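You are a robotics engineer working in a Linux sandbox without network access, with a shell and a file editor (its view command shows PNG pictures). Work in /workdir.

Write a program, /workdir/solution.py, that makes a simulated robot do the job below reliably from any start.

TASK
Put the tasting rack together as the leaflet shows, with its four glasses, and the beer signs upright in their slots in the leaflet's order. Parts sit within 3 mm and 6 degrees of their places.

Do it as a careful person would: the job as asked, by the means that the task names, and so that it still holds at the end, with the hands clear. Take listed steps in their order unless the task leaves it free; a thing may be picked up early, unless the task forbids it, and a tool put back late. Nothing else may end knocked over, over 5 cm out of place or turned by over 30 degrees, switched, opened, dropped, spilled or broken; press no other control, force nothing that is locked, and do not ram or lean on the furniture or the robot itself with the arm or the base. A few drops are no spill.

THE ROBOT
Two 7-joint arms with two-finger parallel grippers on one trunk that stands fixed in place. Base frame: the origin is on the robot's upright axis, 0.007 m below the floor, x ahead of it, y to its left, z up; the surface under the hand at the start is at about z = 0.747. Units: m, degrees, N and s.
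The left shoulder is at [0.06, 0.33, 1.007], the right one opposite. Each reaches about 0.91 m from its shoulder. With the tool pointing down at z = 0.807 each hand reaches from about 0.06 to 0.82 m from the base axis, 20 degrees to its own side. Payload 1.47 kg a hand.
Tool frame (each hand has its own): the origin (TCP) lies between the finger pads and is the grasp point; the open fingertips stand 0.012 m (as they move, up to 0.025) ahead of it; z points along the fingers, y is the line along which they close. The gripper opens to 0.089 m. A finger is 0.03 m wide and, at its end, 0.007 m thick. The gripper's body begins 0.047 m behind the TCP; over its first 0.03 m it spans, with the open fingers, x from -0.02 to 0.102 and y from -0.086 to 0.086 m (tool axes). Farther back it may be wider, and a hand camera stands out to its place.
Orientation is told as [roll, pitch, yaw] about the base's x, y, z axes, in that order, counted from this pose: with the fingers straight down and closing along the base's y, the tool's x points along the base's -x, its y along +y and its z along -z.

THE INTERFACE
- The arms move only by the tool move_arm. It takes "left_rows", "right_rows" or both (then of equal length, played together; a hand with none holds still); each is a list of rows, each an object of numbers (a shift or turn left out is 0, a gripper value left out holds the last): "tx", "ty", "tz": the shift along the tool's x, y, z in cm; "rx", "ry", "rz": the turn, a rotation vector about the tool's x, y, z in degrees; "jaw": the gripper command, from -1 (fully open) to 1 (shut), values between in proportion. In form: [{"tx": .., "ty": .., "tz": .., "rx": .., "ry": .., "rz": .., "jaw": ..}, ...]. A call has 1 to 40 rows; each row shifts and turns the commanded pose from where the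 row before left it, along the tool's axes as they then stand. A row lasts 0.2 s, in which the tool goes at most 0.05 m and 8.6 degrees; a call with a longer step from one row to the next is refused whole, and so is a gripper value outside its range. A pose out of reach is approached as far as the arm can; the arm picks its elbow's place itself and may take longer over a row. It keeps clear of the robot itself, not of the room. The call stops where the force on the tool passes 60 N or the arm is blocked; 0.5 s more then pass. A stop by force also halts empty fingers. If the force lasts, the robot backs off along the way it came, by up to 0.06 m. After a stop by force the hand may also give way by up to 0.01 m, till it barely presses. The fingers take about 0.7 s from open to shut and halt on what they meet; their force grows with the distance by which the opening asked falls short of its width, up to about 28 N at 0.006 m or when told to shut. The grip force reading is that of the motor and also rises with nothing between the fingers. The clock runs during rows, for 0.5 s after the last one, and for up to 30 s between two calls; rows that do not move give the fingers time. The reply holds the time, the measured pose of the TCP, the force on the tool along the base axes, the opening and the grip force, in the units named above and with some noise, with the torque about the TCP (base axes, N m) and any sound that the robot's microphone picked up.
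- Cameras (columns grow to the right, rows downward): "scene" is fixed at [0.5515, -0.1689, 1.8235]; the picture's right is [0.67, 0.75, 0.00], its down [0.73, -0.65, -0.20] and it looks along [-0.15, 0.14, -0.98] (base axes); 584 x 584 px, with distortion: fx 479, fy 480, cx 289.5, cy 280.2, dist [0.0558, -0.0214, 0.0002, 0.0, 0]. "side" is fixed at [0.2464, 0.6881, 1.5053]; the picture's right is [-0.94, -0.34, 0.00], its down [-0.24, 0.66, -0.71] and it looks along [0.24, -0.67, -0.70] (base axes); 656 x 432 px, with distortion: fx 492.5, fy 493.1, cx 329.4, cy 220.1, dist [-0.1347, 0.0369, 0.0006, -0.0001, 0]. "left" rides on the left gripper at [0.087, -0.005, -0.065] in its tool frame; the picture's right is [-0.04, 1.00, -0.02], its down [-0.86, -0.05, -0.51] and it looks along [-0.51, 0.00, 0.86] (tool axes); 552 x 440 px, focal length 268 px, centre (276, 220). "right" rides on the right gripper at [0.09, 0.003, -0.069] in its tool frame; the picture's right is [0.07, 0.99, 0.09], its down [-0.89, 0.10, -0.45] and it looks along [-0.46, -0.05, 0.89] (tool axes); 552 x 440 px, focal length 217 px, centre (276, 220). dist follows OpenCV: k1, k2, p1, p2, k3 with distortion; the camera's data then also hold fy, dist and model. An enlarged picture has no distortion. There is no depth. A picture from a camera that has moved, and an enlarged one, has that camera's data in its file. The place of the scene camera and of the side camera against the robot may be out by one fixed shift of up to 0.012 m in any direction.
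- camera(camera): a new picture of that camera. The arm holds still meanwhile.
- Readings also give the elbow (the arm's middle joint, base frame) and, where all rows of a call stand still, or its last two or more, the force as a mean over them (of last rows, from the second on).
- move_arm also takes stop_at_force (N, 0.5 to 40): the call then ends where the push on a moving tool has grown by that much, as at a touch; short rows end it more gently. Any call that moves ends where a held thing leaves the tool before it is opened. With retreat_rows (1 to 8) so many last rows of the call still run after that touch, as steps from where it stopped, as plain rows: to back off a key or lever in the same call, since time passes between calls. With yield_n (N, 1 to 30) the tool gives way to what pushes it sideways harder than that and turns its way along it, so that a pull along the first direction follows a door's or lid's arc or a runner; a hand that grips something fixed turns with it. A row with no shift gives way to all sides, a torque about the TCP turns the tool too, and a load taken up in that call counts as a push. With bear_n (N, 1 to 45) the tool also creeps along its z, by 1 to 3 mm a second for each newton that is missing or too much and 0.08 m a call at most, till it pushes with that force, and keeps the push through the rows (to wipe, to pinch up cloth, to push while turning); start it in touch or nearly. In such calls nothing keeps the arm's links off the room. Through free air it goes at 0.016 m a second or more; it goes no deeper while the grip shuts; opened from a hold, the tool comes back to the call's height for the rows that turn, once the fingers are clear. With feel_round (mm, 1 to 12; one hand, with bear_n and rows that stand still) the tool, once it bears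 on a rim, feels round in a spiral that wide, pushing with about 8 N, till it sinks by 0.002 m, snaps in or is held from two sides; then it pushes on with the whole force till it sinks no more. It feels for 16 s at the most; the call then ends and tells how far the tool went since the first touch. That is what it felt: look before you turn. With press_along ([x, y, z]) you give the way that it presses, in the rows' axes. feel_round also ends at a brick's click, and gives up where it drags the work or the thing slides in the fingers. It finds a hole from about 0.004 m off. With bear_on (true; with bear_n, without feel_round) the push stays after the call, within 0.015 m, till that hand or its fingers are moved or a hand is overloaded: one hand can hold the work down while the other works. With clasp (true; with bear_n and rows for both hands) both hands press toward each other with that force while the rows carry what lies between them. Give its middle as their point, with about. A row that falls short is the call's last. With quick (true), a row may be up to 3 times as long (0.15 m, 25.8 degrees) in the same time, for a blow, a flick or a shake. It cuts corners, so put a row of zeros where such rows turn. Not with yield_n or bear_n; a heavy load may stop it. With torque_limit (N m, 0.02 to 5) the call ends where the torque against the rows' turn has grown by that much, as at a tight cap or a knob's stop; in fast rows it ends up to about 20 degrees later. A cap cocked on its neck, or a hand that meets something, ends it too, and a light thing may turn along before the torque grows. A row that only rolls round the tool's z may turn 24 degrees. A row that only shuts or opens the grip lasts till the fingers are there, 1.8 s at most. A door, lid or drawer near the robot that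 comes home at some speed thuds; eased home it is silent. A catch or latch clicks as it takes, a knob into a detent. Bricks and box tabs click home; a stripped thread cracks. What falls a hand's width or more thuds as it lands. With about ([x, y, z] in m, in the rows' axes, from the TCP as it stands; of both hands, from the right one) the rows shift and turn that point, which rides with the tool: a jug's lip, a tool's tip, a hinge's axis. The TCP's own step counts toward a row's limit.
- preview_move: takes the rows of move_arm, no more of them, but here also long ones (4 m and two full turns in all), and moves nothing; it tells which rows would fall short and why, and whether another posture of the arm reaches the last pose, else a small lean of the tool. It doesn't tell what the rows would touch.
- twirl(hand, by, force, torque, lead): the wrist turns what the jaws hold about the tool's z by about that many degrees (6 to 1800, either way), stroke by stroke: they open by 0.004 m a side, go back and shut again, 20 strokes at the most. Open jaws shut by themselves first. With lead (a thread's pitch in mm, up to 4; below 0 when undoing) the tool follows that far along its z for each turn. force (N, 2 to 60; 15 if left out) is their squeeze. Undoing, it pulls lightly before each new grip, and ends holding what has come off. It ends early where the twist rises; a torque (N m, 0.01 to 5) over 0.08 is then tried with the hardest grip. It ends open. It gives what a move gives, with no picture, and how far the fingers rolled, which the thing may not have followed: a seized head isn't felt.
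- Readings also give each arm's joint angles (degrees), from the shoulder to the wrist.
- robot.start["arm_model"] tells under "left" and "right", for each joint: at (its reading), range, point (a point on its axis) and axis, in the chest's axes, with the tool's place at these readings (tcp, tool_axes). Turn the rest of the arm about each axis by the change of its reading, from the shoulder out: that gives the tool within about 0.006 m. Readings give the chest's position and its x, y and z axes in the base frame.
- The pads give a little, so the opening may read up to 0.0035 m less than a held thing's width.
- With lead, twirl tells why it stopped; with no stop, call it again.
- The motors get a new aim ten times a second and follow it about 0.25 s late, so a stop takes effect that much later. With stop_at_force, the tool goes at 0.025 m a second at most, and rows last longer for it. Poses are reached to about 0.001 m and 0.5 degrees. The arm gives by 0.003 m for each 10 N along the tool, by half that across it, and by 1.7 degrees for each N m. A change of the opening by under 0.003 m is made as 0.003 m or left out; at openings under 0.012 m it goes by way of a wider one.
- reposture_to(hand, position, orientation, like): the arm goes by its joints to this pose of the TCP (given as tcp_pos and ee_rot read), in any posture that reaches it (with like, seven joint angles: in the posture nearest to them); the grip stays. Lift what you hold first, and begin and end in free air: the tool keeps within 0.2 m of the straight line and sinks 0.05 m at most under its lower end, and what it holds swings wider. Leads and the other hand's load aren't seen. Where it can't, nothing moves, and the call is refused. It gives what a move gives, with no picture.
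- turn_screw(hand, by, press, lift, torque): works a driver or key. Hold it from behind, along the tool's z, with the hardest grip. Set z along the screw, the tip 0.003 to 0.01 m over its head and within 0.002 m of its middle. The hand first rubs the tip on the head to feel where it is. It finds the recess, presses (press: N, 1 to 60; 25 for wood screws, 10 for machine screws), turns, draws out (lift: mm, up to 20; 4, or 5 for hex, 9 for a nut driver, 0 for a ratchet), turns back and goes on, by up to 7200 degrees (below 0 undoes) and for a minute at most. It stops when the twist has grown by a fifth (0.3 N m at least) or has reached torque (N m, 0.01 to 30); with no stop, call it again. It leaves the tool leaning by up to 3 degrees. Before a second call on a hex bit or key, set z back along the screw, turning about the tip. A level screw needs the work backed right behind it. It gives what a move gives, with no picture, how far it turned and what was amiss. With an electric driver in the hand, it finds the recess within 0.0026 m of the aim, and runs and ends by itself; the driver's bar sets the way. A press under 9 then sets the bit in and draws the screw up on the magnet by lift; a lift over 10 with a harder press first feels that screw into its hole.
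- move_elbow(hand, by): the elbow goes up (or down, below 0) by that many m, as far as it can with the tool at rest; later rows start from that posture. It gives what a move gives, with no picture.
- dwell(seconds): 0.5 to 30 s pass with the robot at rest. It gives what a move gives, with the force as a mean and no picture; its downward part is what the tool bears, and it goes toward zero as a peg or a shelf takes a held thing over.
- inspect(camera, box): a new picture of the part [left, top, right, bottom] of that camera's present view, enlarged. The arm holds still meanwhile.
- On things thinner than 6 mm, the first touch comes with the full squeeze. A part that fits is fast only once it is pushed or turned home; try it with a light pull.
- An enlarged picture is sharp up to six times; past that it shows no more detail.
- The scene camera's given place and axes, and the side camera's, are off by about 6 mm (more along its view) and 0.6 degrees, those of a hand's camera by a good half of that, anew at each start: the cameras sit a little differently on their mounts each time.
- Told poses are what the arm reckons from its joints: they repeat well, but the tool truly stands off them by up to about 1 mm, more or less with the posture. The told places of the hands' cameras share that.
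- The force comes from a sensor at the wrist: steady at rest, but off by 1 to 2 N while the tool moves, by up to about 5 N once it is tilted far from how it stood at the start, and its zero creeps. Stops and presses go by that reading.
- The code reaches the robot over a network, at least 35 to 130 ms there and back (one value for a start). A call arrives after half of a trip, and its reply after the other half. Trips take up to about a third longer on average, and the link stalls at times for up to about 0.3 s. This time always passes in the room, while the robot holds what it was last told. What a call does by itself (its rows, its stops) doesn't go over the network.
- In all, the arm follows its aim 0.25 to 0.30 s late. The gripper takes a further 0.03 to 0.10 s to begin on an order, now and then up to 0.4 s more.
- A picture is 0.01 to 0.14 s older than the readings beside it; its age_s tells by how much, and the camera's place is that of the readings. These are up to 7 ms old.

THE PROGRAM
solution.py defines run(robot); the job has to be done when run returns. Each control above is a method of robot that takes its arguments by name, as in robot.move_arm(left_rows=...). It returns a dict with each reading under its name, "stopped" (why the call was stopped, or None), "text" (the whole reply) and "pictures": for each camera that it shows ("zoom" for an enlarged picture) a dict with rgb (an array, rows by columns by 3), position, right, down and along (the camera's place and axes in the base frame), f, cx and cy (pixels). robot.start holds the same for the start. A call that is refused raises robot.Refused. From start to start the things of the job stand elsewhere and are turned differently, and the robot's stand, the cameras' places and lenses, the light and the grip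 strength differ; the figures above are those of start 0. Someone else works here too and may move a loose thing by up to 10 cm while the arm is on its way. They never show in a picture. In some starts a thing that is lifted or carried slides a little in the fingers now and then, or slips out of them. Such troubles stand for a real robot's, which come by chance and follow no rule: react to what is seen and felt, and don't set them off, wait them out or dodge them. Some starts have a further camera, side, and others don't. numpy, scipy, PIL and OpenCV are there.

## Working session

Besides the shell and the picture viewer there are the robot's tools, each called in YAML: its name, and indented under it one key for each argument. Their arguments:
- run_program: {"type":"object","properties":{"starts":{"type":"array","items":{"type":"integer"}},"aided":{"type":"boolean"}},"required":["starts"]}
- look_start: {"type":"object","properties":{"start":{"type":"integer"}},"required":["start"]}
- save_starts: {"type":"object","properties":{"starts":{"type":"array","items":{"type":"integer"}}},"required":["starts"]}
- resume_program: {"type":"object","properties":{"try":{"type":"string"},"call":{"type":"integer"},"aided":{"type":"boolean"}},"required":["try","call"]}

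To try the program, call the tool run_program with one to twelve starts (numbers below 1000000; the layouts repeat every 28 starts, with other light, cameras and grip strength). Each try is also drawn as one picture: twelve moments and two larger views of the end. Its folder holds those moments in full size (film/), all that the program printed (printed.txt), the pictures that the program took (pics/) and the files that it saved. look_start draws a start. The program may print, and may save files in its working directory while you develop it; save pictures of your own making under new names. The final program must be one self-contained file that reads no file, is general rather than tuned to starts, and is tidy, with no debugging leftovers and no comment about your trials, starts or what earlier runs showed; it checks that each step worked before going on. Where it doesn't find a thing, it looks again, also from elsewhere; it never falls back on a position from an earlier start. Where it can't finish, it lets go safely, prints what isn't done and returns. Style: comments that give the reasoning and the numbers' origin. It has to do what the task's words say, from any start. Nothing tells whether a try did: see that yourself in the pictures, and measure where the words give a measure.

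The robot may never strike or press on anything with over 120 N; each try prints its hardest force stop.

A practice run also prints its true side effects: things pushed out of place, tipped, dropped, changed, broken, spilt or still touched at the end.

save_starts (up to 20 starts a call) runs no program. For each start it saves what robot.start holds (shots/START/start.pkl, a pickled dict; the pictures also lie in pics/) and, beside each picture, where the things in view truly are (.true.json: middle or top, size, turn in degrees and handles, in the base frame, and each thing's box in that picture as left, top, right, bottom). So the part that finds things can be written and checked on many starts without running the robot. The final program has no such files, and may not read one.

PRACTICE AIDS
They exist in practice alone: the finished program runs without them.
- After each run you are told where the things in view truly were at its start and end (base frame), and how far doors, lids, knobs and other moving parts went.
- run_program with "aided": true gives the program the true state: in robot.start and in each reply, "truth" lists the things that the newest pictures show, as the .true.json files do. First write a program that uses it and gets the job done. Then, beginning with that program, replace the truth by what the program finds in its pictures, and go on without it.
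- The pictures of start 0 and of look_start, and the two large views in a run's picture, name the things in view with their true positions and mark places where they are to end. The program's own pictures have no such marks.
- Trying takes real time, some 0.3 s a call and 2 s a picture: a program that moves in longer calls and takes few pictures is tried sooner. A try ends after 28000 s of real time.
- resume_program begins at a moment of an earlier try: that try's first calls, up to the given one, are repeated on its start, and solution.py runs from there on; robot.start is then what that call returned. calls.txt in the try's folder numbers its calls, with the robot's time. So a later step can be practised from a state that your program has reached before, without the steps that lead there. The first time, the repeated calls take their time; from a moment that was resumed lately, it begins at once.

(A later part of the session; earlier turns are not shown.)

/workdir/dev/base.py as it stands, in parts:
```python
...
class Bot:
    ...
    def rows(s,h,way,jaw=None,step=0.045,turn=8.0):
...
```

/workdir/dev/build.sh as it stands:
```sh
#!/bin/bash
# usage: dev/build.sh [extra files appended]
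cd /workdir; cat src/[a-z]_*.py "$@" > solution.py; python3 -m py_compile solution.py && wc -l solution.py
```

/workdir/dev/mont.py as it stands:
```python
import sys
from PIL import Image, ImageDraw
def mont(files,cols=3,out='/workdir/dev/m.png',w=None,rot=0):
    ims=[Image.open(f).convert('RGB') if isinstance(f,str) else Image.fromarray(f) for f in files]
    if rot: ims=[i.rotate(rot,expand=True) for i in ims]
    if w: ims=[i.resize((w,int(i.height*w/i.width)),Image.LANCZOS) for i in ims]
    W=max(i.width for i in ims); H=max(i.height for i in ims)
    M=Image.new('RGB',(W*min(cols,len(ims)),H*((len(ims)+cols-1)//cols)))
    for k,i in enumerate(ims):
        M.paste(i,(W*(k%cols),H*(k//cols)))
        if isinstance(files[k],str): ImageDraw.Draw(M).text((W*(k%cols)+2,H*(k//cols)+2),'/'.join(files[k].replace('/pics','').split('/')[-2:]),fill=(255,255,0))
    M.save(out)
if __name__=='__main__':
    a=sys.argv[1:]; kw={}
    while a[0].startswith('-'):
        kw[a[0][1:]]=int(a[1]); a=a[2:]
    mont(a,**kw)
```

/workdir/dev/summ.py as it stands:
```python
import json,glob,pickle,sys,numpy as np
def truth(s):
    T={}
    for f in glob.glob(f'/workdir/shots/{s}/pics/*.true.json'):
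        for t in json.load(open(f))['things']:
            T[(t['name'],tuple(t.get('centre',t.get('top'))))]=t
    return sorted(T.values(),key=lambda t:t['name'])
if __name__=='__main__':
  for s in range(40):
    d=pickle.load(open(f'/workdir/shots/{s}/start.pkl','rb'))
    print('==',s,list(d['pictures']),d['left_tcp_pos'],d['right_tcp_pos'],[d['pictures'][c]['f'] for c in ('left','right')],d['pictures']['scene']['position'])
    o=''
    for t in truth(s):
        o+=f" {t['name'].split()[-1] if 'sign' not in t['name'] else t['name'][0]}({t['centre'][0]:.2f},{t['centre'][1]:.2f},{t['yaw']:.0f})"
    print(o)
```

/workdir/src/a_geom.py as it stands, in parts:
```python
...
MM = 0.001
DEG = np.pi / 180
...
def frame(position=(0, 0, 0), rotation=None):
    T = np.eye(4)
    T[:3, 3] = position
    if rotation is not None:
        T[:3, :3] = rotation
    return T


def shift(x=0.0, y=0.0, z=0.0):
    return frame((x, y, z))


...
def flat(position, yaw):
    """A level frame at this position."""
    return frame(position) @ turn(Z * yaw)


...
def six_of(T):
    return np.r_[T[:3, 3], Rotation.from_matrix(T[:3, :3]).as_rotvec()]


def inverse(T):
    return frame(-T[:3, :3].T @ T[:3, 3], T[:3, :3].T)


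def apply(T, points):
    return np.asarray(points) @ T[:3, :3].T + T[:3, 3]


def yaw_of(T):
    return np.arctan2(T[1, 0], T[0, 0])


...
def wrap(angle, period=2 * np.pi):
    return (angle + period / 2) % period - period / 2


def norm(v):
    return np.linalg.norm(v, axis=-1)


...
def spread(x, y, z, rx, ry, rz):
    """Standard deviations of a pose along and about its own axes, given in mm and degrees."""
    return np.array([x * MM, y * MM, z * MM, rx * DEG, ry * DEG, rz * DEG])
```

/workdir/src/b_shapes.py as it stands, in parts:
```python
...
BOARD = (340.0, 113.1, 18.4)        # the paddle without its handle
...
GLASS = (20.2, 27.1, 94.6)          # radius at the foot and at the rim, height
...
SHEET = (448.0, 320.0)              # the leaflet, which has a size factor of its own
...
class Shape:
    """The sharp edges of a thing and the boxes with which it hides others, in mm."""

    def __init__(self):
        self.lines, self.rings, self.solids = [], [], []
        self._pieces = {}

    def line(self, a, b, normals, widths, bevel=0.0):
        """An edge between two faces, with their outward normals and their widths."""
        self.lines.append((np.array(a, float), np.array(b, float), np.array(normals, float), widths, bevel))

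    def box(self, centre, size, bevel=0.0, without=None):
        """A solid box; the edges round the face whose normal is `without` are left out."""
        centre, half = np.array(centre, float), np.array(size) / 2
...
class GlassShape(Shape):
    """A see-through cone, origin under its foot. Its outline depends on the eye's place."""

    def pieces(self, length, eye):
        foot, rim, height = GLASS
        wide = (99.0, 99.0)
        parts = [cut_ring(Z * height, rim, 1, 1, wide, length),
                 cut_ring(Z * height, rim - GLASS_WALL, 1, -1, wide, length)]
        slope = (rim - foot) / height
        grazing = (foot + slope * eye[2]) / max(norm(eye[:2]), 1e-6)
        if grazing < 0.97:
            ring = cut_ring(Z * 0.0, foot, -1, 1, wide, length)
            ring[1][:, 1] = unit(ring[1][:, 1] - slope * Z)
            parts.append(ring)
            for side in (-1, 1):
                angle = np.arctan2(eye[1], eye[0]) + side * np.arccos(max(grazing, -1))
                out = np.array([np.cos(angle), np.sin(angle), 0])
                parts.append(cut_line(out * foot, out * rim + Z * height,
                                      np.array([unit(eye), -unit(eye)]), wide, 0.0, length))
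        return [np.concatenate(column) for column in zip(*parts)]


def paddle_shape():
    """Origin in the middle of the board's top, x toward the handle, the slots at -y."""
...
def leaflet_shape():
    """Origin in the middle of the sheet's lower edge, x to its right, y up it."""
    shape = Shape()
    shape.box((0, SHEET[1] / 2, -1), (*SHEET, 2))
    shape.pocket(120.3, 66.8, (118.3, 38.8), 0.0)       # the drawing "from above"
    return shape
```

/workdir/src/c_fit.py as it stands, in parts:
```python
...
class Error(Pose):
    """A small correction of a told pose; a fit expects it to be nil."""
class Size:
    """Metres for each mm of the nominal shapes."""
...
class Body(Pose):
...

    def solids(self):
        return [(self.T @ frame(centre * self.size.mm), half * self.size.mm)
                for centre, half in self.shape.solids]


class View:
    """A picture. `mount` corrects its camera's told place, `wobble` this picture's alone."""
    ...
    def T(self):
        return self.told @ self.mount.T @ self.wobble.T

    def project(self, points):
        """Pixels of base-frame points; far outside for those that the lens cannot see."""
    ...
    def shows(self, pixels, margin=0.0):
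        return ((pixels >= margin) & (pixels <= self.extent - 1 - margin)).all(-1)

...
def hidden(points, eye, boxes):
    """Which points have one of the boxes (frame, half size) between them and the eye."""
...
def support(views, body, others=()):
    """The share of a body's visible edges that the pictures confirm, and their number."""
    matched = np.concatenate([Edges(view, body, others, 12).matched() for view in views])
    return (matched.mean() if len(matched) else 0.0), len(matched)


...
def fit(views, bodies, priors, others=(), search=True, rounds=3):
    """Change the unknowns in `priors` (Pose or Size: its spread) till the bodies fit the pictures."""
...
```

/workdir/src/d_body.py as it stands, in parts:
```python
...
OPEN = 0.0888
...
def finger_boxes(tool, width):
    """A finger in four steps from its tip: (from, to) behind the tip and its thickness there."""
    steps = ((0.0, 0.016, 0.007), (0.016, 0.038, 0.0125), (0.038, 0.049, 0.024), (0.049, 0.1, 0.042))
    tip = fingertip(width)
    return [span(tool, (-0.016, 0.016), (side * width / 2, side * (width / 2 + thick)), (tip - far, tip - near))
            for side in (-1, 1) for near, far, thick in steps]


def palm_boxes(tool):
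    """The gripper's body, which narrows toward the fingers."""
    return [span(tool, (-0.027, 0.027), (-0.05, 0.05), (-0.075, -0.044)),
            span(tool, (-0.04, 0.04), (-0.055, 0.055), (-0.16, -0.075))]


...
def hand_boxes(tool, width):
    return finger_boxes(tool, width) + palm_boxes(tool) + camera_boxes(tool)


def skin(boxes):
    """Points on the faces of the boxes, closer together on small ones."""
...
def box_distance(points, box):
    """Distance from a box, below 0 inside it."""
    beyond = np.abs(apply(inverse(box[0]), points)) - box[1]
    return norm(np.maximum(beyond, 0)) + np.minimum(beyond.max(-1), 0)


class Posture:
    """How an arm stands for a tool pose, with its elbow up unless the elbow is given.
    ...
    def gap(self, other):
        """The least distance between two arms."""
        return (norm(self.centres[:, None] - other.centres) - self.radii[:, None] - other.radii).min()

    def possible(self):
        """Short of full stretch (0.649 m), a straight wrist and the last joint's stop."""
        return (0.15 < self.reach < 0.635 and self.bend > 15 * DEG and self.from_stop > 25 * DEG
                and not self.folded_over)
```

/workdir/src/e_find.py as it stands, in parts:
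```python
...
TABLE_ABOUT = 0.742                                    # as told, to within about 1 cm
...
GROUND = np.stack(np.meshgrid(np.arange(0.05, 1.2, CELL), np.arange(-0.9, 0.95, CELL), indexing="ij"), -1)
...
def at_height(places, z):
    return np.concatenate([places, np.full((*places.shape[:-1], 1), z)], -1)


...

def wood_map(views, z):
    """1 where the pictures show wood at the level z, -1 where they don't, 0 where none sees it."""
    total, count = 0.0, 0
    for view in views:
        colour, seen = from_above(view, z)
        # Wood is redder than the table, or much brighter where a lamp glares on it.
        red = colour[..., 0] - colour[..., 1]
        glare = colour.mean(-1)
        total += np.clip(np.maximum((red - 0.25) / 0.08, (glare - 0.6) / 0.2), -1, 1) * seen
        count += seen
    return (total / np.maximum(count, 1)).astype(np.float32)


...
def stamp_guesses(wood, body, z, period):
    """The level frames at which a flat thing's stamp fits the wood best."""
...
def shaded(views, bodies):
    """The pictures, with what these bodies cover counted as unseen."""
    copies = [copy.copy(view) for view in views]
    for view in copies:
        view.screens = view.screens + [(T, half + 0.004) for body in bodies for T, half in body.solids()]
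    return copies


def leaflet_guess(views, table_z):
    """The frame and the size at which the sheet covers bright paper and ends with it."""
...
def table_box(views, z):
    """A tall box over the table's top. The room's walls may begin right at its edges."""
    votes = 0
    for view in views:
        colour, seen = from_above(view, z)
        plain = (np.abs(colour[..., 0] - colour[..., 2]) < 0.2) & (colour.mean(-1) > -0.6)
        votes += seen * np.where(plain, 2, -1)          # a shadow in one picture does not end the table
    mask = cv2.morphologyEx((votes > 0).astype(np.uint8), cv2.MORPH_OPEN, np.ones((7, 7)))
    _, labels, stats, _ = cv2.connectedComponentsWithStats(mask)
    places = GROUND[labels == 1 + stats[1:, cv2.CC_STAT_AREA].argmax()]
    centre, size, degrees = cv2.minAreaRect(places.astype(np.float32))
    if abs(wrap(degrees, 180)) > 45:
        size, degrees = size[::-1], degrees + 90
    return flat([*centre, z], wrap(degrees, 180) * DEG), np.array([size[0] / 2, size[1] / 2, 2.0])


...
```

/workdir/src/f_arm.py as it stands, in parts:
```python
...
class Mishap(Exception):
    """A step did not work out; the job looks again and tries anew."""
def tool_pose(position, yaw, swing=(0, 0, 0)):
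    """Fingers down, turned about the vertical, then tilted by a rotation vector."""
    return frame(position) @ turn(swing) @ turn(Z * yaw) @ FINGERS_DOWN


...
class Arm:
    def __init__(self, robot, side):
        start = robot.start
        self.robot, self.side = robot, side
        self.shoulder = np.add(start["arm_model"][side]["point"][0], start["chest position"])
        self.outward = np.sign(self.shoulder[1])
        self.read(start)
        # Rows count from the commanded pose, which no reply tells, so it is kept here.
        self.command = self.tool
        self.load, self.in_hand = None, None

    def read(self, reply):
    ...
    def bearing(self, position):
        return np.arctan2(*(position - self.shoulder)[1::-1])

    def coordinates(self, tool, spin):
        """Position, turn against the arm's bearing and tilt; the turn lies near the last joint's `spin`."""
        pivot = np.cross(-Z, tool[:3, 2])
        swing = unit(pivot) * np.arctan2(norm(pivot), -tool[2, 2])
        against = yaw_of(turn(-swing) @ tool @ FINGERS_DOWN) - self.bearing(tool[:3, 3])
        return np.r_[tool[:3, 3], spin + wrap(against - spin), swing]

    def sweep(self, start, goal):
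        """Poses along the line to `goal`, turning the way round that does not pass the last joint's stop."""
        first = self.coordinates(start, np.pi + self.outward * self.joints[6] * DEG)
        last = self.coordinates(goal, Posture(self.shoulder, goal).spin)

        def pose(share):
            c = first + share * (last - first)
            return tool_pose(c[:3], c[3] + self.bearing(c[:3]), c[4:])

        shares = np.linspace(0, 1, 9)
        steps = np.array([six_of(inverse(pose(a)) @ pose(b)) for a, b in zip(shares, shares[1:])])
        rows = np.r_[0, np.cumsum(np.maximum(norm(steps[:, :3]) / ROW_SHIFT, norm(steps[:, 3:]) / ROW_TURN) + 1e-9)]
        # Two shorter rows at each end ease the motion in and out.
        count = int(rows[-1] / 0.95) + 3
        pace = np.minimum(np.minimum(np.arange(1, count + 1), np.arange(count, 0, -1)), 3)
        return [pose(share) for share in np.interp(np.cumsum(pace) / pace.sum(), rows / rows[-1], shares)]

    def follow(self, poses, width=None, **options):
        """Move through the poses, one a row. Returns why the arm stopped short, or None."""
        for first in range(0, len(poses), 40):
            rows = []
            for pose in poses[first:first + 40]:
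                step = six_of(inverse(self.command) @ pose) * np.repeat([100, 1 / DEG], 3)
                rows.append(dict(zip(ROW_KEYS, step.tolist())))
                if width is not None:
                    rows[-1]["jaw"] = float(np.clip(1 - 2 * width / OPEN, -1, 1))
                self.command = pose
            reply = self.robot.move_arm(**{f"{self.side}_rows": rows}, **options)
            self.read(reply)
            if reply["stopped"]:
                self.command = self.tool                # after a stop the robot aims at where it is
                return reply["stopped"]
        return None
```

```bash
cd /workdir && python3 - <<'E'
p='src/d_body.py'; s=open(p).read()
s=s.replace("0.15 < self.reach < 0.635","0.22 < self.reach < 0.638").replace("Short of full stretch (0.649 m), a straight","Short of full stretch (0.648 m) and full fold, a straight")
open(p,'w').write(s)

p='src/f_arm.py'; s=open(p).read()
s=s.replace('''        self.load, self.in_hand = None, None
''','''        self.other = None
        self.load, self.in_hand = None, None            # the held body and its frame in the tool's
''')
s=s.replace('''            self.read(reply)
            if reply["stopped"]:
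                self.command = self.tool                # after a stop the robot aims at where it is
                return reply["stopped"]
        return None
''','''            self.update(reply)
            if reply["stopped"] or norm(self.tool[:3, 3] - self.command[:3, 3]) > 0.008:
                self.command = self.tool                # the robot now aims at where it is
                return reply["stopped"] or "out of reach"
        return None

    def update(self, reply):
        for arm in (self, self.other):
            arm.read(reply)
            if arm.load:
                arm.load.T = arm.tool @ arm.in_hand

    def raise_elbow(self):
        """An elbow that has swung outward stays there, and the walls are near."""
        if self.posture.elbow[2] < Posture(self.shoulder, self.tool).elbow[2] - 0.008:
            try:
                self.update(self.robot.move_elbow(hand=self.side, by=0.1))
                self.command = self.tool
            except self.robot.Refused:
                pass
''')
open(p,'w').write(s)

p='src/b_shapes.py'; s=open(p).read()
s=s.replace('''    """The sharp edges of a thing and the boxes with which it hides others, in mm."""

    def __init__(self):
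        self.lines, self.rings, self.solids = [], [], []
''','''    """A thing's sharp edges, the boxes with which it hides others, and further boxes to keep out of (mm)."""

    def __init__(self):
        self.lines, self.rings, self.solids, self.keep_out = [], [], [], []
''')
s=s.replace('''depends on the eye's place."""

''','''depends on the eye's place."""

    def __init__(self):
        super().__init__()
        _, rim, height = GLASS
        self.keep_out = [(Z * height / 2, np.array([a * rim, b * rim, height / 2])) for a, b in ((1, 0.6), (0.6, 1))]

''')
s=s.replace('''# the drawing "from above"
''','''# the drawing "from above"
    shape.keep_out = [(np.array([0, SHEET[1] / 2, -60]), np.array([SHEET[0] / 2 + 5, SHEET[1] / 2 + 5, 63]))]
''')
open(p,'w').write(s)

p='src/c_fit.py'; s=open(p).read()
s=s.replace('''    def solids(self):
        return [(self.T @ frame(centre * self.size.mm), half * self.size.mm)
                for centre, half in self.shape.solids]
''','''    def placed(self, boxes, T):
        return [(T @ frame(centre * self.size.mm), half * self.size.mm) for centre, half in boxes]

    def solids(self):
        return self.placed(self.shape.solids, self.T)

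    def bulk(self, T=None):
        return self.placed(self.shape.solids + self.shape.keep_out, self.T if T is None else T)

    def corners(self, T=None):
        signs = np.array(list(itertools.product((-1, 1), repeat=3)))
        return np.concatenate([apply(box, signs * half) for box, half in self.bulk(T)])

    def at(self, x=0.0, y=0.0, z=0.0, degrees=0.0):
        """A frame on the body, given in nominal mm."""
        return self.T @ flat(np.array([x, y, z]) * self.size.mm, degrees * DEG)
''')
open(p,'w').write(s)

p='src/e_find.py'; s=open(p).read()
s=s.replace('''    places = GROUND[labels == 1 + stats[1:, cv2.CC_STAT_AREA].argmax()]
''','''    areas = stats[1:, cv2.CC_STAT_AREA]                 # things and arms may cut the table in pieces
    places = GROUND[np.isin(labels, 1 + np.flatnonzero(areas > 0.12 * areas.max()))]
''')
s=s.replace('def wood_map(views, z):','def wood_map(views, z, table):')
s=s.replace('''    return (total / np.maximum(count, 1)).astype(np.float32)
''','''    on_table = box_distance(at_height(GROUND, z), table) < -0.01     # the floor is reddish too
    return np.where(on_table, total / np.maximum(count, 1), -1).astype(np.float32)
''')
open(p,'w').write(s)
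E
cat > src/g_rig.py <<'E'


class Rig:
    """Both arms, and the cameras that every start has."""

    CAMERAS = ("left", "right", "scene")

    def __init__(self, robot):
        self.robot = robot
        self.arms = {side: Arm(robot, side) for side in ("left", "right")}
        self.arms["left"].other, self.arms["right"].other = self.arms["right"], self.arms["left"]
        self.mounts = {camera: Error() for camera in self.CAMERAS}
        self.first = {camera: View(robot.start["pictures"][camera], self.mounts[camera], screens=self.screens(camera))
                      for camera in self.CAMERAS}
        self.brackets = {side: inverse(arm.tool) @ self.first[side].told for side, arm in self.arms.items()}

    def screens(self, camera):
        return [box for side, arm in self.arms.items()
                for box in (finger_boxes(arm.tool, arm.width) + palm_boxes(arm.tool) if side == camera else arm.boxes())]

    def sight(self, camera, tool=None):
        """A camera's geometry without a new picture: as it stands, or with its open hand at `tool`."""
        view = copy.copy(self.first[camera])
        view.wobble = Error()
        view.screens = self.screens(camera) if tool is None else finger_boxes(tool, OPEN) + palm_boxes(tool)
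        if camera in self.arms:
            view.told = (self.arms[camera].tool if tool is None else tool) @ self.brackets[camera]
        return view

    def picture(self, camera):
        picture = self.robot.camera(camera=camera)["pictures"][camera]
        return View(picture, self.mounts[camera], screens=self.screens(camera))

    def close_up(self, camera, points, margin=0.02):
        """A picture enlarged round these points, by the six times at most up to which it is sharp."""
        sight = self.sight(camera)
        pixels = sight.project(points[:, None] + margin * np.r_[np.eye(3), -np.eye(3)]).reshape(-1, 2)
        pixels = np.clip(pixels[pixels[:, 0] > -1e4], 0, sight.extent)
        if not len(pixels):
            return self.picture(camera)
        half = np.clip((np.ptp(pixels, axis=0) / sight.extent).max(), 1 / 6, 1) * sight.extent / 2
        middle = np.clip((pixels.min(0) + pixels.max(0)) / 2, half, sight.extent - half)
        box = np.rint(np.r_[middle - half, middle + half]).astype(int).tolist()
        picture = self.robot.inspect(camera=camera, box=box)["pictures"]["zoom"]
        return View(picture, self.mounts[camera], screens=sight.screens)


def in_sight(view, points, boxes=()):
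    """The share of the points that a camera has a free view of."""
    return (view.shows(view.project(points), 8) & ~hidden(points, view.T[:3, 3], [*view.screens, *boxes])).mean()
E
cat > src/h_move.py <<'E'


# ---------------------------------------------------------------------------
# Moving about without touching anything
# ---------------------------------------------------------------------------

class Mover:
    """Plans free motion among the things that are known so far."""

    ARM_GAP = 0.03

    def __init__(self, robot):
        self.rig = Rig(robot)
        self.arms = list(self.rig.arms.values())
        self.known = []
        self.table, self.table_z = None, TABLE_ABOUT

    def others(self, *bodies):
        return [body for body in self.known if body not in bodies]

    def obstacles(self, *without):
        return [box for body in self.others(*without) for box in body.bulk()]

    def strain(self, arm, tool):
        """How awkward a pose is: near a joint's limit, or with the arm out where a wall may be."""
        posture = Posture(arm.shoulder, tool)
        if not posture.possible():
            return np.inf
        local = apply(inverse(self.table[0]), posture.centres[2:])
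        beyond = np.maximum(local[:, 0] - self.table[1][0], np.abs(local[:, 1]) - self.table[1][1])
        return (max((beyond + posture.radii[2:]).max() + 0.03, 0) / 0.02
                + max(posture.reach - 0.6, 0) / 0.04 + max(0.3 - posture.reach, 0) / 0.08
                + max(50 * DEG - posture.from_stop, 0) / (15 * DEG) + max(35 * DEG - posture.bend, 0) / (20 * DEG))

    def clearance(self, points, boxes):
        """The least distance of the points from the boxes, as far as it is under 5 cm."""
        middle = points.mean(0)
        radius = norm(points - middle).max()
        return min([0.05] + [box_distance(points, box).min() for box in boxes
                             if box_distance(middle, box) < radius + 0.05])

    def route(self, arm, goal, start=None):
        """Up, across and down to `goal`, just high enough to clear everything; None if no height does."""
        start = arm.command if start is None else start
        bulk = skin(hand_boxes(np.eye(4), arm.width) + (arm.load.bulk(arm.in_hand) if arm.load else []))
        boxes = self.obstacles(arm.load)
        for rise in (0.0, 0.02, 0.04, 0.07, 0.1, 0.14, 0.2):
            height = max(start[2, 3], goal[2, 3]) + rise
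            up, over = (shift(z=height - T[2, 3]) @ T for T in (start, goal))
            across = arm.sweep(up, over)
            # The margin covers half the distance between two rows.
            if all(self.clearance(apply(pose, bulk), boxes) > 0.023 for pose in [up] + across):
                return ((arm.sweep(start, up) if up[2, 3] > start[2, 3] + MM else []) + across
                        + (arm.sweep(over, goal) if over[2, 3] > goal[2, 3] + MM else [goal]))
        return None

    def passes(self, arm, poses, postures):
        """Whether the arm, at each of these poses, keeps off each of the other arm's postures."""
        own = [Posture(arm.shoulder, pose) for pose in poses]
        return all(a.gap(b) > self.ARM_GAP for a in own for b in postures)

    def go(self, arm, poses, width=None):
        stop = arm.follow(poses, width)
        if stop:
            raise Mishap(f"the {arm.side} arm stopped: {stop}")

    def travel(self, arm, goal, width=None):
        """Bring a hand to `goal`; the other one makes way first if it has to."""
        path = self.route(arm, goal)
        if path is None:
            raise Mishap(f"no free way for the {arm.side} hand")
        if not self.passes(arm, path[::-2], [arm.other.posture]):
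            self.watch(arm.other, goal[None, :3, 3], path, need=0.0)
        self.go(arm, path, width)

    def watch(self, arm, points, busy, need=4.0):
        """Put an idle hand where it sees the points and is clear of the other hand's poses `busy`."""
        other, target = arm.other, points.mean(0)
        postures = [other.posture] + [Posture(other.shoulder, pose) for pose in busy[::-2]]
        screens = hand_boxes(busy[-1], other.width) + postures[1].boxes()
        screens += [box for body in self.others(other.load) for box in body.solids()]
        options = [arm.command]
        for degrees, (away, high) in itertools.product(range(0, 360, 15), (
                (0.0, 0.22), (0.1, 0.2), (0.2, 0.19), (0.27, 0.22), (0.35, 0.27), (0.45, 0.33), (0.55, 0.33))):
            heading = np.array([np.cos(degrees * DEG), np.sin(degrees * DEG)])
            options.append(tool_pose([*(target[:2] - away * heading), self.table_z + high], degrees * DEG))

        def cost(tool):
            effort = self.strain(arm, tool)
            if effort == np.inf or tool[0, 3] < 0.22 or not self.passes(arm, [tool], postures):
                return np.inf
            sight = self.rig.sight(arm.side, tool)
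            turning = abs(Posture(arm.shoulder, tool).spin - arm.posture.spin)
            return (effort + need * (1 - in_sight(sight, points, screens) + norm(sight.T[:3, 3] - target))
                    + norm(tool[:3, 3] - arm.command[:3, 3]) + 0.05 * turning + 0.2 * (tool is not arm.command))

        for tool in cheapest_first(options, cost):
            if tool is arm.command:
                return
            path = self.route(arm, tool)
            # Arms that stand close already may part, so only a further approach rules a way out.
            least = min(self.ARM_GAP, Posture(arm.shoulder, arm.command).gap(other.posture) - 0.01)
            if path and all(Posture(arm.shoulder, pose).gap(other.posture) > least for pose in path):
                self.go(arm, path, OPEN)
                arm.raise_elbow()
                return
        raise Mishap(f"no place for the {arm.side} hand to wait")


def cheapest_first(options, cost):
    """The options whose cost is finite, in its order."""
    costs = [cost(option) for option in options]
    return [options[k] for k in np.argsort(costs) if costs[k] < np.inf]
E
cat > src/i_survey.py <<'E'


# ---------------------------------------------------------------------------
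# Getting to know the table
# ---------------------------------------------------------------------------

HAND_MOUNT = spread(3, 3, 5, 0.4, 0.4, 0.4)            # the cameras' errors, as the manual gives them
SCENE_MOUNT = spread(8, 8, 14, 0.6, 0.6, 0.6)
WOBBLE = spread(0.4, 0.4, 0.4, 0.06, 0.06, 0.06)       # the true tool against the told one


class Surveyor(Mover):
    """Finds the things, and gauges the cameras on the paddle."""

    def __init__(self, robot):
        super().__init__(robot)
        self.size = Size(0.98 * MM)
        self.leaflet = Body("leaflet", leaflet_shape(), Size())
        self.paddle = Body("paddle", paddle_shape(), self.size)
        self.gauged = []

    def gauge(self, view):
        """Add a picture of the paddle to those from which the cameras' true places are worked out."""
        fit([view], [self.paddle], {view.wobble: spread(7, 7, 9, 0.5, 0.5, 0.6)})
        share, count = support([view], self.paddle)
        if share < 0.55 or count < 15:
            view.wobble.T = np.eye(4)
            return False
        self.gauged.append(view)
        priors = {self.paddle: spread(8, 8, 6, 0, 0, 2), self.size: 0.03}
        priors.update({mount: SCENE_MOUNT if camera == "scene" else HAND_MOUNT for camera, mount in self.rig.mounts.items()})
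        priors.update({seen.wobble: WOBBLE for seen in self.gauged})
        fit(self.gauged, [self.paddle], priors, search=False)
        self.table_z = self.paddle.T[2, 3] - BOARD[2] * self.size.mm
        return True

    def first_look(self, views):
        self.leaflet.T, self.leaflet.size.mm = leaflet_guess(views, self.table_z)
        views_past = shaded(views, [self.leaflet])
        self.table = table_box(views_past, self.table_z)
        z = self.table_z + BOARD[2] * MM
        results = []
        for _, guess in stamp_guesses(wood_map(views_past, z, self.table), self.paddle, z, 360):
            for view in views:
                trial = Body("paddle", self.paddle.shape, Size(self.size.mm), guess)
                fit([view], [trial], {trial: spread(12, 8, 0, 0, 0, 2), trial.size: 0.05})
                share, count = support([view], trial)
                results.append((share * count / (count + 15), trial))
        trial = max(results, key=lambda result: result[0])[1]
        self.paddle.T, self.size.mm = trial.T, trial.size.mm
        self.known = [self.leaflet, self.paddle]
        for view in views:
            self.gauge(view)

    def gauge_pose(self, arm, spin, outward, sideways):
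        """A pose that looks at the paddle with about this turn and these tilts of the hand (degrees)."""
        rng = np.random.default_rng(0)
        options = []
        for along, slant, distance, twist, share in rng.uniform((-150, 5, 0.25, -30, 0.2), (150, 40, 0.36, 30, 1.1), (300, 5)):
            aim = self.paddle.at(along)[:3, 3]
            ahead = flat((0, 0, 0), arm.bearing(aim))
            tool = tool_pose(aim, yaw_of(ahead) + arm.outward * (spin + twist) * DEG,
                             apply(ahead, (sideways, -outward, 0)) * share * DEG)
            eye = distance * np.array([np.sin(slant * DEG), 0, -np.cos(slant * DEG)])
            tool = tool @ frame(eye - self.rig.brackets[arm.side][:3, 3])
            # The glasses are not known yet, so the fingers stay well above their height.
            if tool[2, 3] > self.table_z + 0.18 and tool[0, 3] > 0.25:
                options.append((tool, abs(along) / 150 + abs(twist) / 60 - 2 * share))
        for tool, _ in cheapest_first(options, lambda option: option[1] + self.strain(arm, option[0])):
            if self.clearance(skin(hand_boxes(tool, OPEN)), self.obstacles()) > 0.045 and self.route(arm, tool):
                return tool
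        return None

    def gauge_cameras(self):
        """Look at the paddle from all round: turns reveal a camera's offset across the tool, tilts along it."""
        overviews = []
        for arm in self.arms:
            for pose in ((80, 0, 25), (150, 30, 0), (220, -15, 0), (290, 0, -25)):
                tool = self.gauge_pose(arm, *pose)
                if tool is not None:
                    self.travel(arm, tool)
                    arm.raise_elbow()
                    self.gauge(self.rig.close_up(arm.side, self.paddle.corners()[:8], 0.01))
                    overviews.append(self.rig.picture(arm.side))
        return overviews
E
cat > dev/x2.py <<'E'

import pickle,time
def mmdeg(T):
    s=six_of(T); return np.round(np.r_[s[:3]/MM,s[3:]/DEG],2)
def pack(v,rig):
    return dict(rgb=v.rgb,told=v.told,focal=v.focal,centre=v.centre,dist=v.distortion,cam=[c for c,m in rig.mounts.items() if m is v.mount][0],wobble=v.wobble.T,screens=v.screens)
_f=Arm.follow
def follow(self,poses,width=None,**o):
    r=_f(self,poses,width,**o); p=Posture(self.shoulder,self.tool)
    print(' ',self.side[0],len(poses),np.round(self.tool[:3,3],2),'spin %.0f'%(p.spin/DEG),'elb %.0f'%((self.posture.elbow-p.elbow)[1]*self.outward/MM),'gap %.0f'%(self.posture.gap(self.other.posture)/MM),r or '')
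    return r
Arm.follow=follow
def run(robot):
    t0=time.process_time()
    J=Surveyor(robot); V=list(J.rig.first.values()); J.first_look(V)
    O=J.gauge_cameras()
    O.append(J.rig.picture('scene'))
    pickle.dump(dict(first=[pack(v,J.rig) for v in V],over=[pack(v,J.rig) for v in O],gauged=[pack(v,J.rig) for v in J.gauged],mounts={c:m.T for c,m in J.rig.mounts.items()},paddle=J.paddle.T,size=J.size.mm,table=J.table,table_z=J.table_z,leaflet=(J.leaflet.T,J.leaflet.size.mm)),open('survey.pkl','wb'))
    print('gauged',len(J.gauged),'size %.4f z %.4f'%(J.size.mm/MM,J.table_z),'wob',np.round(np.max([np.abs(mmdeg(v.wobble.T)) for v in J.gauged],0),2),'sup',np.round([support([v],J.paddle)[0] for v in J.gauged],2),'cpu %.0f'%(time.process_time()-t0))
E
dev/build.sh dev/x2.py
```

```text
1227 solution.py
```

run_program:
  starts: [0,13]
  aided: true

```text
start 0: the program crashed; ended at 17 s after 2 calls; force stops 0; side effects: none; picture: runs/008_start0/film.png
truly, at the start (base frame, m): tasting paddle middle [0.46, -0.058, 0.756], turned -108.0 degrees; rack upright middle [0.407, -0.436, 0.786], turned 94.0 degrees; rack upright middle [0.509, -0.429, 0.786], turned 92.0 degrees; glass rail middle [0.635, -0.054, 0.764], turned -95.0 degrees; tasting glass middle [0.34, 0.001, 0.794], turned 124.0 degrees; tasting glass middle [0.396, 0.334, 0.794], turned 171.0 degrees; tasting glass middle [0.399, 0.172, 0.794], turned -103.0 degrees; tasting glass middle [0.667, 0.391, 0.794], turned 123.0 degrees; red beer sign middle [0.426, -0.352, 0.777], turned 94.0 degrees; green beer sign middle [0.373, -0.355, 0.777], turned 94.0 degrees; yellow beer sign middle [0.479, -0.348, 0.777], turned 94.0 degrees; black beer sign middle [0.533, -0.345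, 0.777], turned 94.0 degrees; slotted block middle [0.455, -0.386, 0.756], turned -86.0 degrees; wooden rest middle [0.613, -0.017, 0.752], turned -110.0 degrees
truly, at the end (base frame, m): tasting paddle middle [0.46, -0.058, 0.756], turned -108.0 degrees; rack upright middle [0.407, -0.436, 0.786], turned 94.0 degrees; rack upright middle [0.509, -0.429, 0.786], turned 92.0 degrees; glass rail middle [0.635, -0.054, 0.764], turned -95.0 degrees; tasting glass middle [0.34, 0.001, 0.794], turned 124.0 degrees; tasting glass middle [0.396, 0.334, 0.794], turned 171.0 degrees; tasting glass middle [0.399, 0.172, 0.794], turned -103.0 degrees; tasting glass middle [0.667, 0.391, 0.794], turned 123.0 degrees; red beer sign middle [0.426, -0.352, 0.777], turned 94.0 degrees; green beer sign middle [0.373, -0.355, 0.777], turned 94.0 degrees; yellow beer sign middle [0.479, -0.348, 0.777], turned 94.0 degrees; black beer sign middle [0.533, -0.345, 0.777], turned 94.0 degrees; slotted block middle [0.455, -0.386, 0.756], turned -86.0 degrees; wooden rest middle [0.613, -0.017, 0.752], turned -110.0 degrees
  r 88 [ 0.43 -0.34  1.  ] spin 294 elb -163 gap 158 out of reach
Traceback (most recent call last):
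  File "solution.py", line 1224, in run
    O=J.gauge_cameras()
  File "solution.py", line 1204, in gauge_cameras
    self.travel(arm, tool)
    ~~~~~~~~~~~^^^^^^^^^^^
  File "solution.py", line 1083, in travel
    self.watch(arm.other, goal[None, :3, 3], path, need=0.0)
    ~~~~~~~~~~^^^^^^^^^^^^^^^^^^^^^^^^^^^^^^^^^^^^^^^^^^^^^^
  File "solution.py", line 1114, in watch
    self.go(arm, path, OPEN)
    ~~~~~~~^^^^^^^^^^^^^^^^^
  File "solution.py", line 1075, in go
    raise Mishap(f"the {arm.side} arm stopped: {stop}")
<run_path>.Mishap: the right arm stopped: out of reach

start 13: the program crashed; ended at 16 s after 2 calls; force stops 0; side effects: none; picture: runs/008_start13/film.png
truly, at the start (base frame, m): tasting paddle middle [0.496, 0.166, 0.739], turned -91.0 degrees; rack upright middle [0.428, -0.222, 0.768], turned 93.0 degrees; rack upright middle [0.528, -0.217, 0.768], turned 93.0 degrees; glass rail middle [0.721, 0.096, 0.736], turned -86.0 degrees; tasting glass middle [0.385, 0.344, 0.776], turned 59.0 degrees; tasting glass middle [0.362, 0.479, 0.776], turned 118.0 degrees; tasting glass middle [0.574, 0.534, 0.776], turned -94.0 degrees; tasting glass middle [0.58, 0.46, 0.776], turned 147.0 degrees; red beer sign middle [0.395, -0.144, 0.76], turned -87.0 degrees; green beer sign middle [0.447, -0.141, 0.76], turned 93.0 degrees; yellow beer sign middle [0.499, -0.138, 0.76], turned 93.0 degrees; black beer sign middle [0.551, -0.135, 0.76], turned -87.0 degrees; slotted block middle [0.475, -0.174, 0.739], turned -87.0 degrees; wooden rest middle [0.643, 0.192, 0.737], turned 94.0 degrees
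truly, at the end (base frame, m): tasting paddle middle [0.496, 0.166, 0.739], turned -91.0 degrees; rack upright middle [0.428, -0.222, 0.768], turned 93.0 degrees; rack upright middle [0.528, -0.217, 0.768], turned 93.0 degrees; glass rail middle [0.721, 0.096, 0.736], turned -86.0 degrees; tasting glass middle [0.385, 0.344, 0.776], turned 59.0 degrees; tasting glass middle [0.362, 0.479, 0.776], turned 118.0 degrees; tasting glass middle [0.574, 0.534, 0.776], turned -94.0 degrees; tasting glass middle [0.58, 0.46, 0.776], turned 147.0 degrees; red beer sign middle [0.395, -0.144, 0.76], turned -87.0 degrees; green beer sign middle [0.447, -0.141, 0.76], turned 93.0 degrees; yellow beer sign middle [0.499, -0.138, 0.76], turned 93.0 degrees; black beer sign middle [0.551, -0.135, 0.76], turned -87.0 degrees; slotted block middle [0.475, -0.174, 0.739], turned -87.0 degrees; wooden rest middle [0.643, 0.192, 0.737], turned 94.0 degrees
  r 86 [ 0.56 -0.12  0.97] spin 321 elb -222 gap 214 out of reach
Traceback (most recent call last):
  File "solution.py", line 1224, in run
    O=J.gauge_cameras()
  File "solution.py", line 1204, in gauge_cameras
    self.travel(arm, tool)
    ~~~~~~~~~~~^^^^^^^^^^^
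  File "solution.py", line 1083, in travel
    self.watch(arm.other, goal[None, :3, 3], path, need=0.0)
    ~~~~~~~~~~^^^^^^^^^^^^^^^^^^^^^^^^^^^^^^^^^^^^^^^^^^^^^^
  File "solution.py", line 1114, in watch
    self.go(arm, path, OPEN)
    ~~~~~~~^^^^^^^^^^^^^^^^^
  File "solution.py", line 1075, in go
    raise Mishap(f"the {arm.side} arm stopped: {stop}")
<run_path>.Mishap: the right arm stopped: out of reach
```

```bash
cd /workdir && python3 - <<'E'
p='src/f_arm.py'; s=open(p).read()
s=s.replace('''    def coordinates(self, tool, spin):
        """Position, turn against the arm's bearing and tilt; the turn lies near the last joint's `spin`."""
''','''    def coordinates(self, tool):
        """Position, turn against the arm's bearing (counted from the last joint's stop) and tilt."""
        spin = Posture(self.shoulder, tool).spin
        if abs(wrap(spin)) < 20 * DEG:                  # only the joint's reading tells which stop is near
            spin = np.pi + self.outward * self.joints[6] * DEG
''')
s=s.replace('''        first = self.coordinates(start, np.pi + self.outward * self.joints[6] * DEG)
        last = self.coordinates(goal, Posture(self.shoulder, goal).spin)
''','''        first, last = self.coordinates(start), self.coordinates(goal)
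''')
open(p,'w').write(s)
E
dev/build.sh dev/x2.py
```

```text
1229 solution.py
```

run_program:
  starts: [0,13]
  aided: true

```text
start 0: the program ran to its end; ended at 60 s after 31 calls; force stops 0; side effects: none; picture: runs/009_start0/film.png
truly, at the start (base frame, m): tasting paddle middle [0.46, -0.058, 0.756], turned -108.0 degrees; rack upright middle [0.407, -0.436, 0.786], turned 94.0 degrees; rack upright middle [0.509, -0.429, 0.786], turned 92.0 degrees; glass rail middle [0.635, -0.054, 0.764], turned -95.0 degrees; tasting glass middle [0.34, 0.001, 0.794], turned 124.0 degrees; tasting glass middle [0.396, 0.334, 0.794], turned 171.0 degrees; tasting glass middle [0.399, 0.172, 0.794], turned -103.0 degrees; tasting glass middle [0.667, 0.391, 0.794], turned 123.0 degrees; red beer sign middle [0.426, -0.352, 0.777], turned 94.0 degrees; green beer sign middle [0.373, -0.355, 0.777], turned 94.0 degrees; yellow beer sign middle [0.479, -0.348, 0.777], turned 94.0 degrees; black beer sign middle [0.533, -0.345, 0.777], turned 94.0 degrees; slotted block middle [0.455, -0.386, 0.756], turned -86.0 degrees; wooden rest middle [0.613, -0.017, 0.752], turned -110.0 degrees
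truly, at the end (base frame, m): tasting paddle middle [0.46, -0.058, 0.756], turned -108.0 degrees; rack upright middle [0.407, -0.436, 0.786], turned 94.0 degrees; rack upright middle [0.509, -0.429, 0.786], turned 92.0 degrees; glass rail middle [0.635, -0.054, 0.764], turned -95.0 degrees; tasting glass middle [0.34, 0.001, 0.794], turned 124.0 degrees; tasting glass middle [0.396, 0.334, 0.794], turned 171.0 degrees; tasting glass middle [0.399, 0.172, 0.794], turned -103.0 degrees; tasting glass middle [0.667, 0.391, 0.794], turned 123.0 degrees; red beer sign middle [0.426, -0.352, 0.777], turned 94.0 degrees; green beer sign middle [0.373, -0.355, 0.777], turned 94.0 degrees; yellow beer sign middle [0.479, -0.348, 0.777], turned 94.0 degrees; black beer sign middle [0.533, -0.345, 0.777], turned 94.0 degrees; wooden rest middle [0.613, -0.017, 0.752], turned -110.0 degrees
  r 42 [ 0.43 -0.34  0.96] spin 92 elb 12 gap 288 
  l 14 [ 0.43 -0.07  0.98] spin 98 elb 4 gap 71 
  l 17 [ 0.4  -0.03  1.01] spin 158 elb 0 gap 164 
  l 17 [ 0.46 -0.09  0.96] spin 223 elb -6 gap 113 
  l 17 [ 0.53 -0.    0.98] spin 281 elb -23 gap 252 
  l 11 [0.56 0.05 0.94] spin 299 elb -27 gap 296 
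  r 35 [ 0.56 -0.15  0.93] spin 302 elb -10 gap 74 
  l 11 [0.58 0.09 0.94] spin 235 elb -21 gap 87 
  r 17 [ 0.4  -0.01  1.  ] spin 202 elb -29 gap 50 
  l 7 [0.57 0.19 0.94] spin 255 elb -21 gap 100 
  r 17 [0.47 0.02 0.98] spin 132 elb 25 gap 35 
  l 9 [0.53 0.31 0.97] spin 242 elb 0 gap 143 
  r 17 [0.39 0.08 0.99] spin 49 elb 10 gap 67 
gauged 11 size 0.9983 z 0.7462 wob [0.34 0.19 0.33 0.03 0.02 0.02] sup [1.   1.   1.   1.   1.   0.99 1.   0.99 0.98 0.93 0.98] cpu 5

start 13: the program ran to its end; ended at 60 s after 30 calls; force stops 0; side effects: none; picture: runs/009_start13/film.png
truly, at the start (base frame, m): tasting paddle middle [0.496, 0.166, 0.739], turned -91.0 degrees; rack upright middle [0.428, -0.222, 0.768], turned 93.0 degrees; rack upright middle [0.528, -0.217, 0.768], turned 93.0 degrees; glass rail middle [0.721, 0.096, 0.736], turned -86.0 degrees; tasting glass middle [0.385, 0.344, 0.776], turned 59.0 degrees; tasting glass middle [0.362, 0.479, 0.776], turned 118.0 degrees; tasting glass middle [0.574, 0.534, 0.776], turned -94.0 degrees; tasting glass middle [0.58, 0.46, 0.776], turned 147.0 degrees; red beer sign middle [0.395, -0.144, 0.76], turned -87.0 degrees; green beer sign middle [0.447, -0.141, 0.76], turned 93.0 degrees; yellow beer sign middle [0.499, -0.138, 0.76], turned 93.0 degrees; black beer sign middle [0.551, -0.135, 0.76], turned -87.0 degrees; slotted block middle [0.475, -0.174, 0.739], turned -87.0 degrees; wooden rest middle [0.643, 0.192, 0.737], turned 94.0 degrees
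truly, at the end (base frame, m): tasting paddle middle [0.496, 0.166, 0.739], turned -91.0 degrees; rack upright middle [0.428, -0.222, 0.768], turned 93.0 degrees; rack upright middle [0.528, -0.217, 0.768], turned 93.0 degrees; glass rail middle [0.721, 0.096, 0.736], turned -86.0 degrees; tasting glass middle [0.385, 0.344, 0.776], turned 59.0 degrees; tasting glass middle [0.362, 0.479, 0.776], turned 118.0 degrees; tasting glass middle [0.574, 0.534, 0.776], turned -94.0 degrees; tasting glass middle [0.58, 0.46, 0.776], turned 147.0 degrees; red beer sign middle [0.395, -0.144, 0.76], turned -87.0 degrees; green beer sign middle [0.447, -0.141, 0.76], turned 93.0 degrees; yellow beer sign middle [0.499, -0.138, 0.76], turned 93.0 degrees; black beer sign middle [0.551, -0.135, 0.76], turned -87.0 degrees; wooden rest middle [0.643, 0.192, 0.737], turned 94.0 degrees; rack leaflet middle [0.873, 0.221, 0.867], turned -89.0 degrees; slotted block middle [0.475, -0.174, 0.739], turned -87.0 degrees
  r 39 [ 0.56 -0.12  0.95] spin 82 elb -0 gap 337 
  l 45 [0.49 0.14 0.97] spin 103 elb 19 gap 72 
  l 17 [0.44 0.17 0.99] spin 159 elb -74 gap 163 
  l 17 [0.51 0.15 0.97] spin 228 elb 32 gap 129 
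  l 15 [0.54 0.24 0.97] spin 275 elb 10 gap 267 
  l 11 [0.54 0.35 0.92] spin 253 elb 7 gap 347 
  r 35 [0.49 0.15 0.93] spin 285 elb 46 gap 68 
  r 16 [0.4  0.06 0.97] spin 212 elb -5 gap 169 
  r 15 [0.47 0.1  0.94] spin 150 elb 4 gap 109 
  r 17 [0.47 0.15 0.93] spin 61 elb -11 gap 30 
gauged 11 size 0.9734 z 0.7298 wob [0.23 0.33 0.23 0.03 0.05 0.04] sup [0.98 0.98 1.   1.   1.   0.96 1.   0.98 0.99 1.   0.99] cpu 5
```

View /workdir/runs/009_start13/film.png

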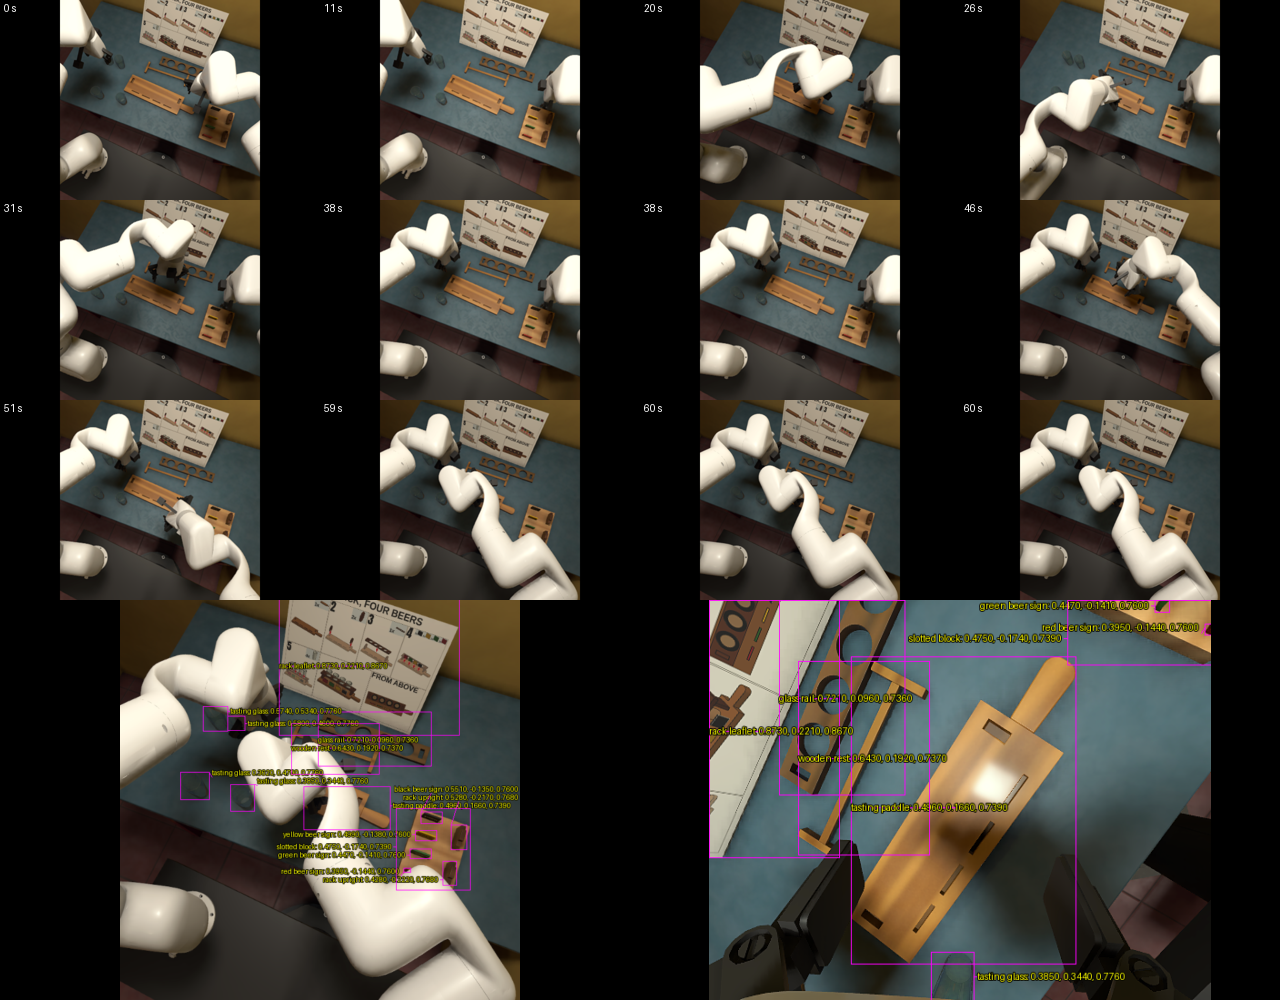

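```bash
cd /workdir && cat >> dev/lib.py <<'E'
def unpack(p,mounts):
    T=p['told']; pic=dict(rgb=p['rgb'],position=T[:3,3],right=T[:3,0],down=T[:3,1],along=T[:3,2],f=p['focal'][0],fy=p['focal'][1],cx=p['centre'][0]+.5,cy=p['centre'][1]+.5,dist=p['dist'])
    v=View(pic,mounts[p['cam']],Error(p['wobble']),p['screens']); v.cam=p['cam']; return v
E
python3 - <<'E'
exec(open('/workdir/dev/lib.py').read())
d=pickle.load(open('runs/009_start13/survey.pkl','rb'))
mont([p['rgb'] for p in d['over']],cols=3,w=450)
E
```

```text
(no output)
```

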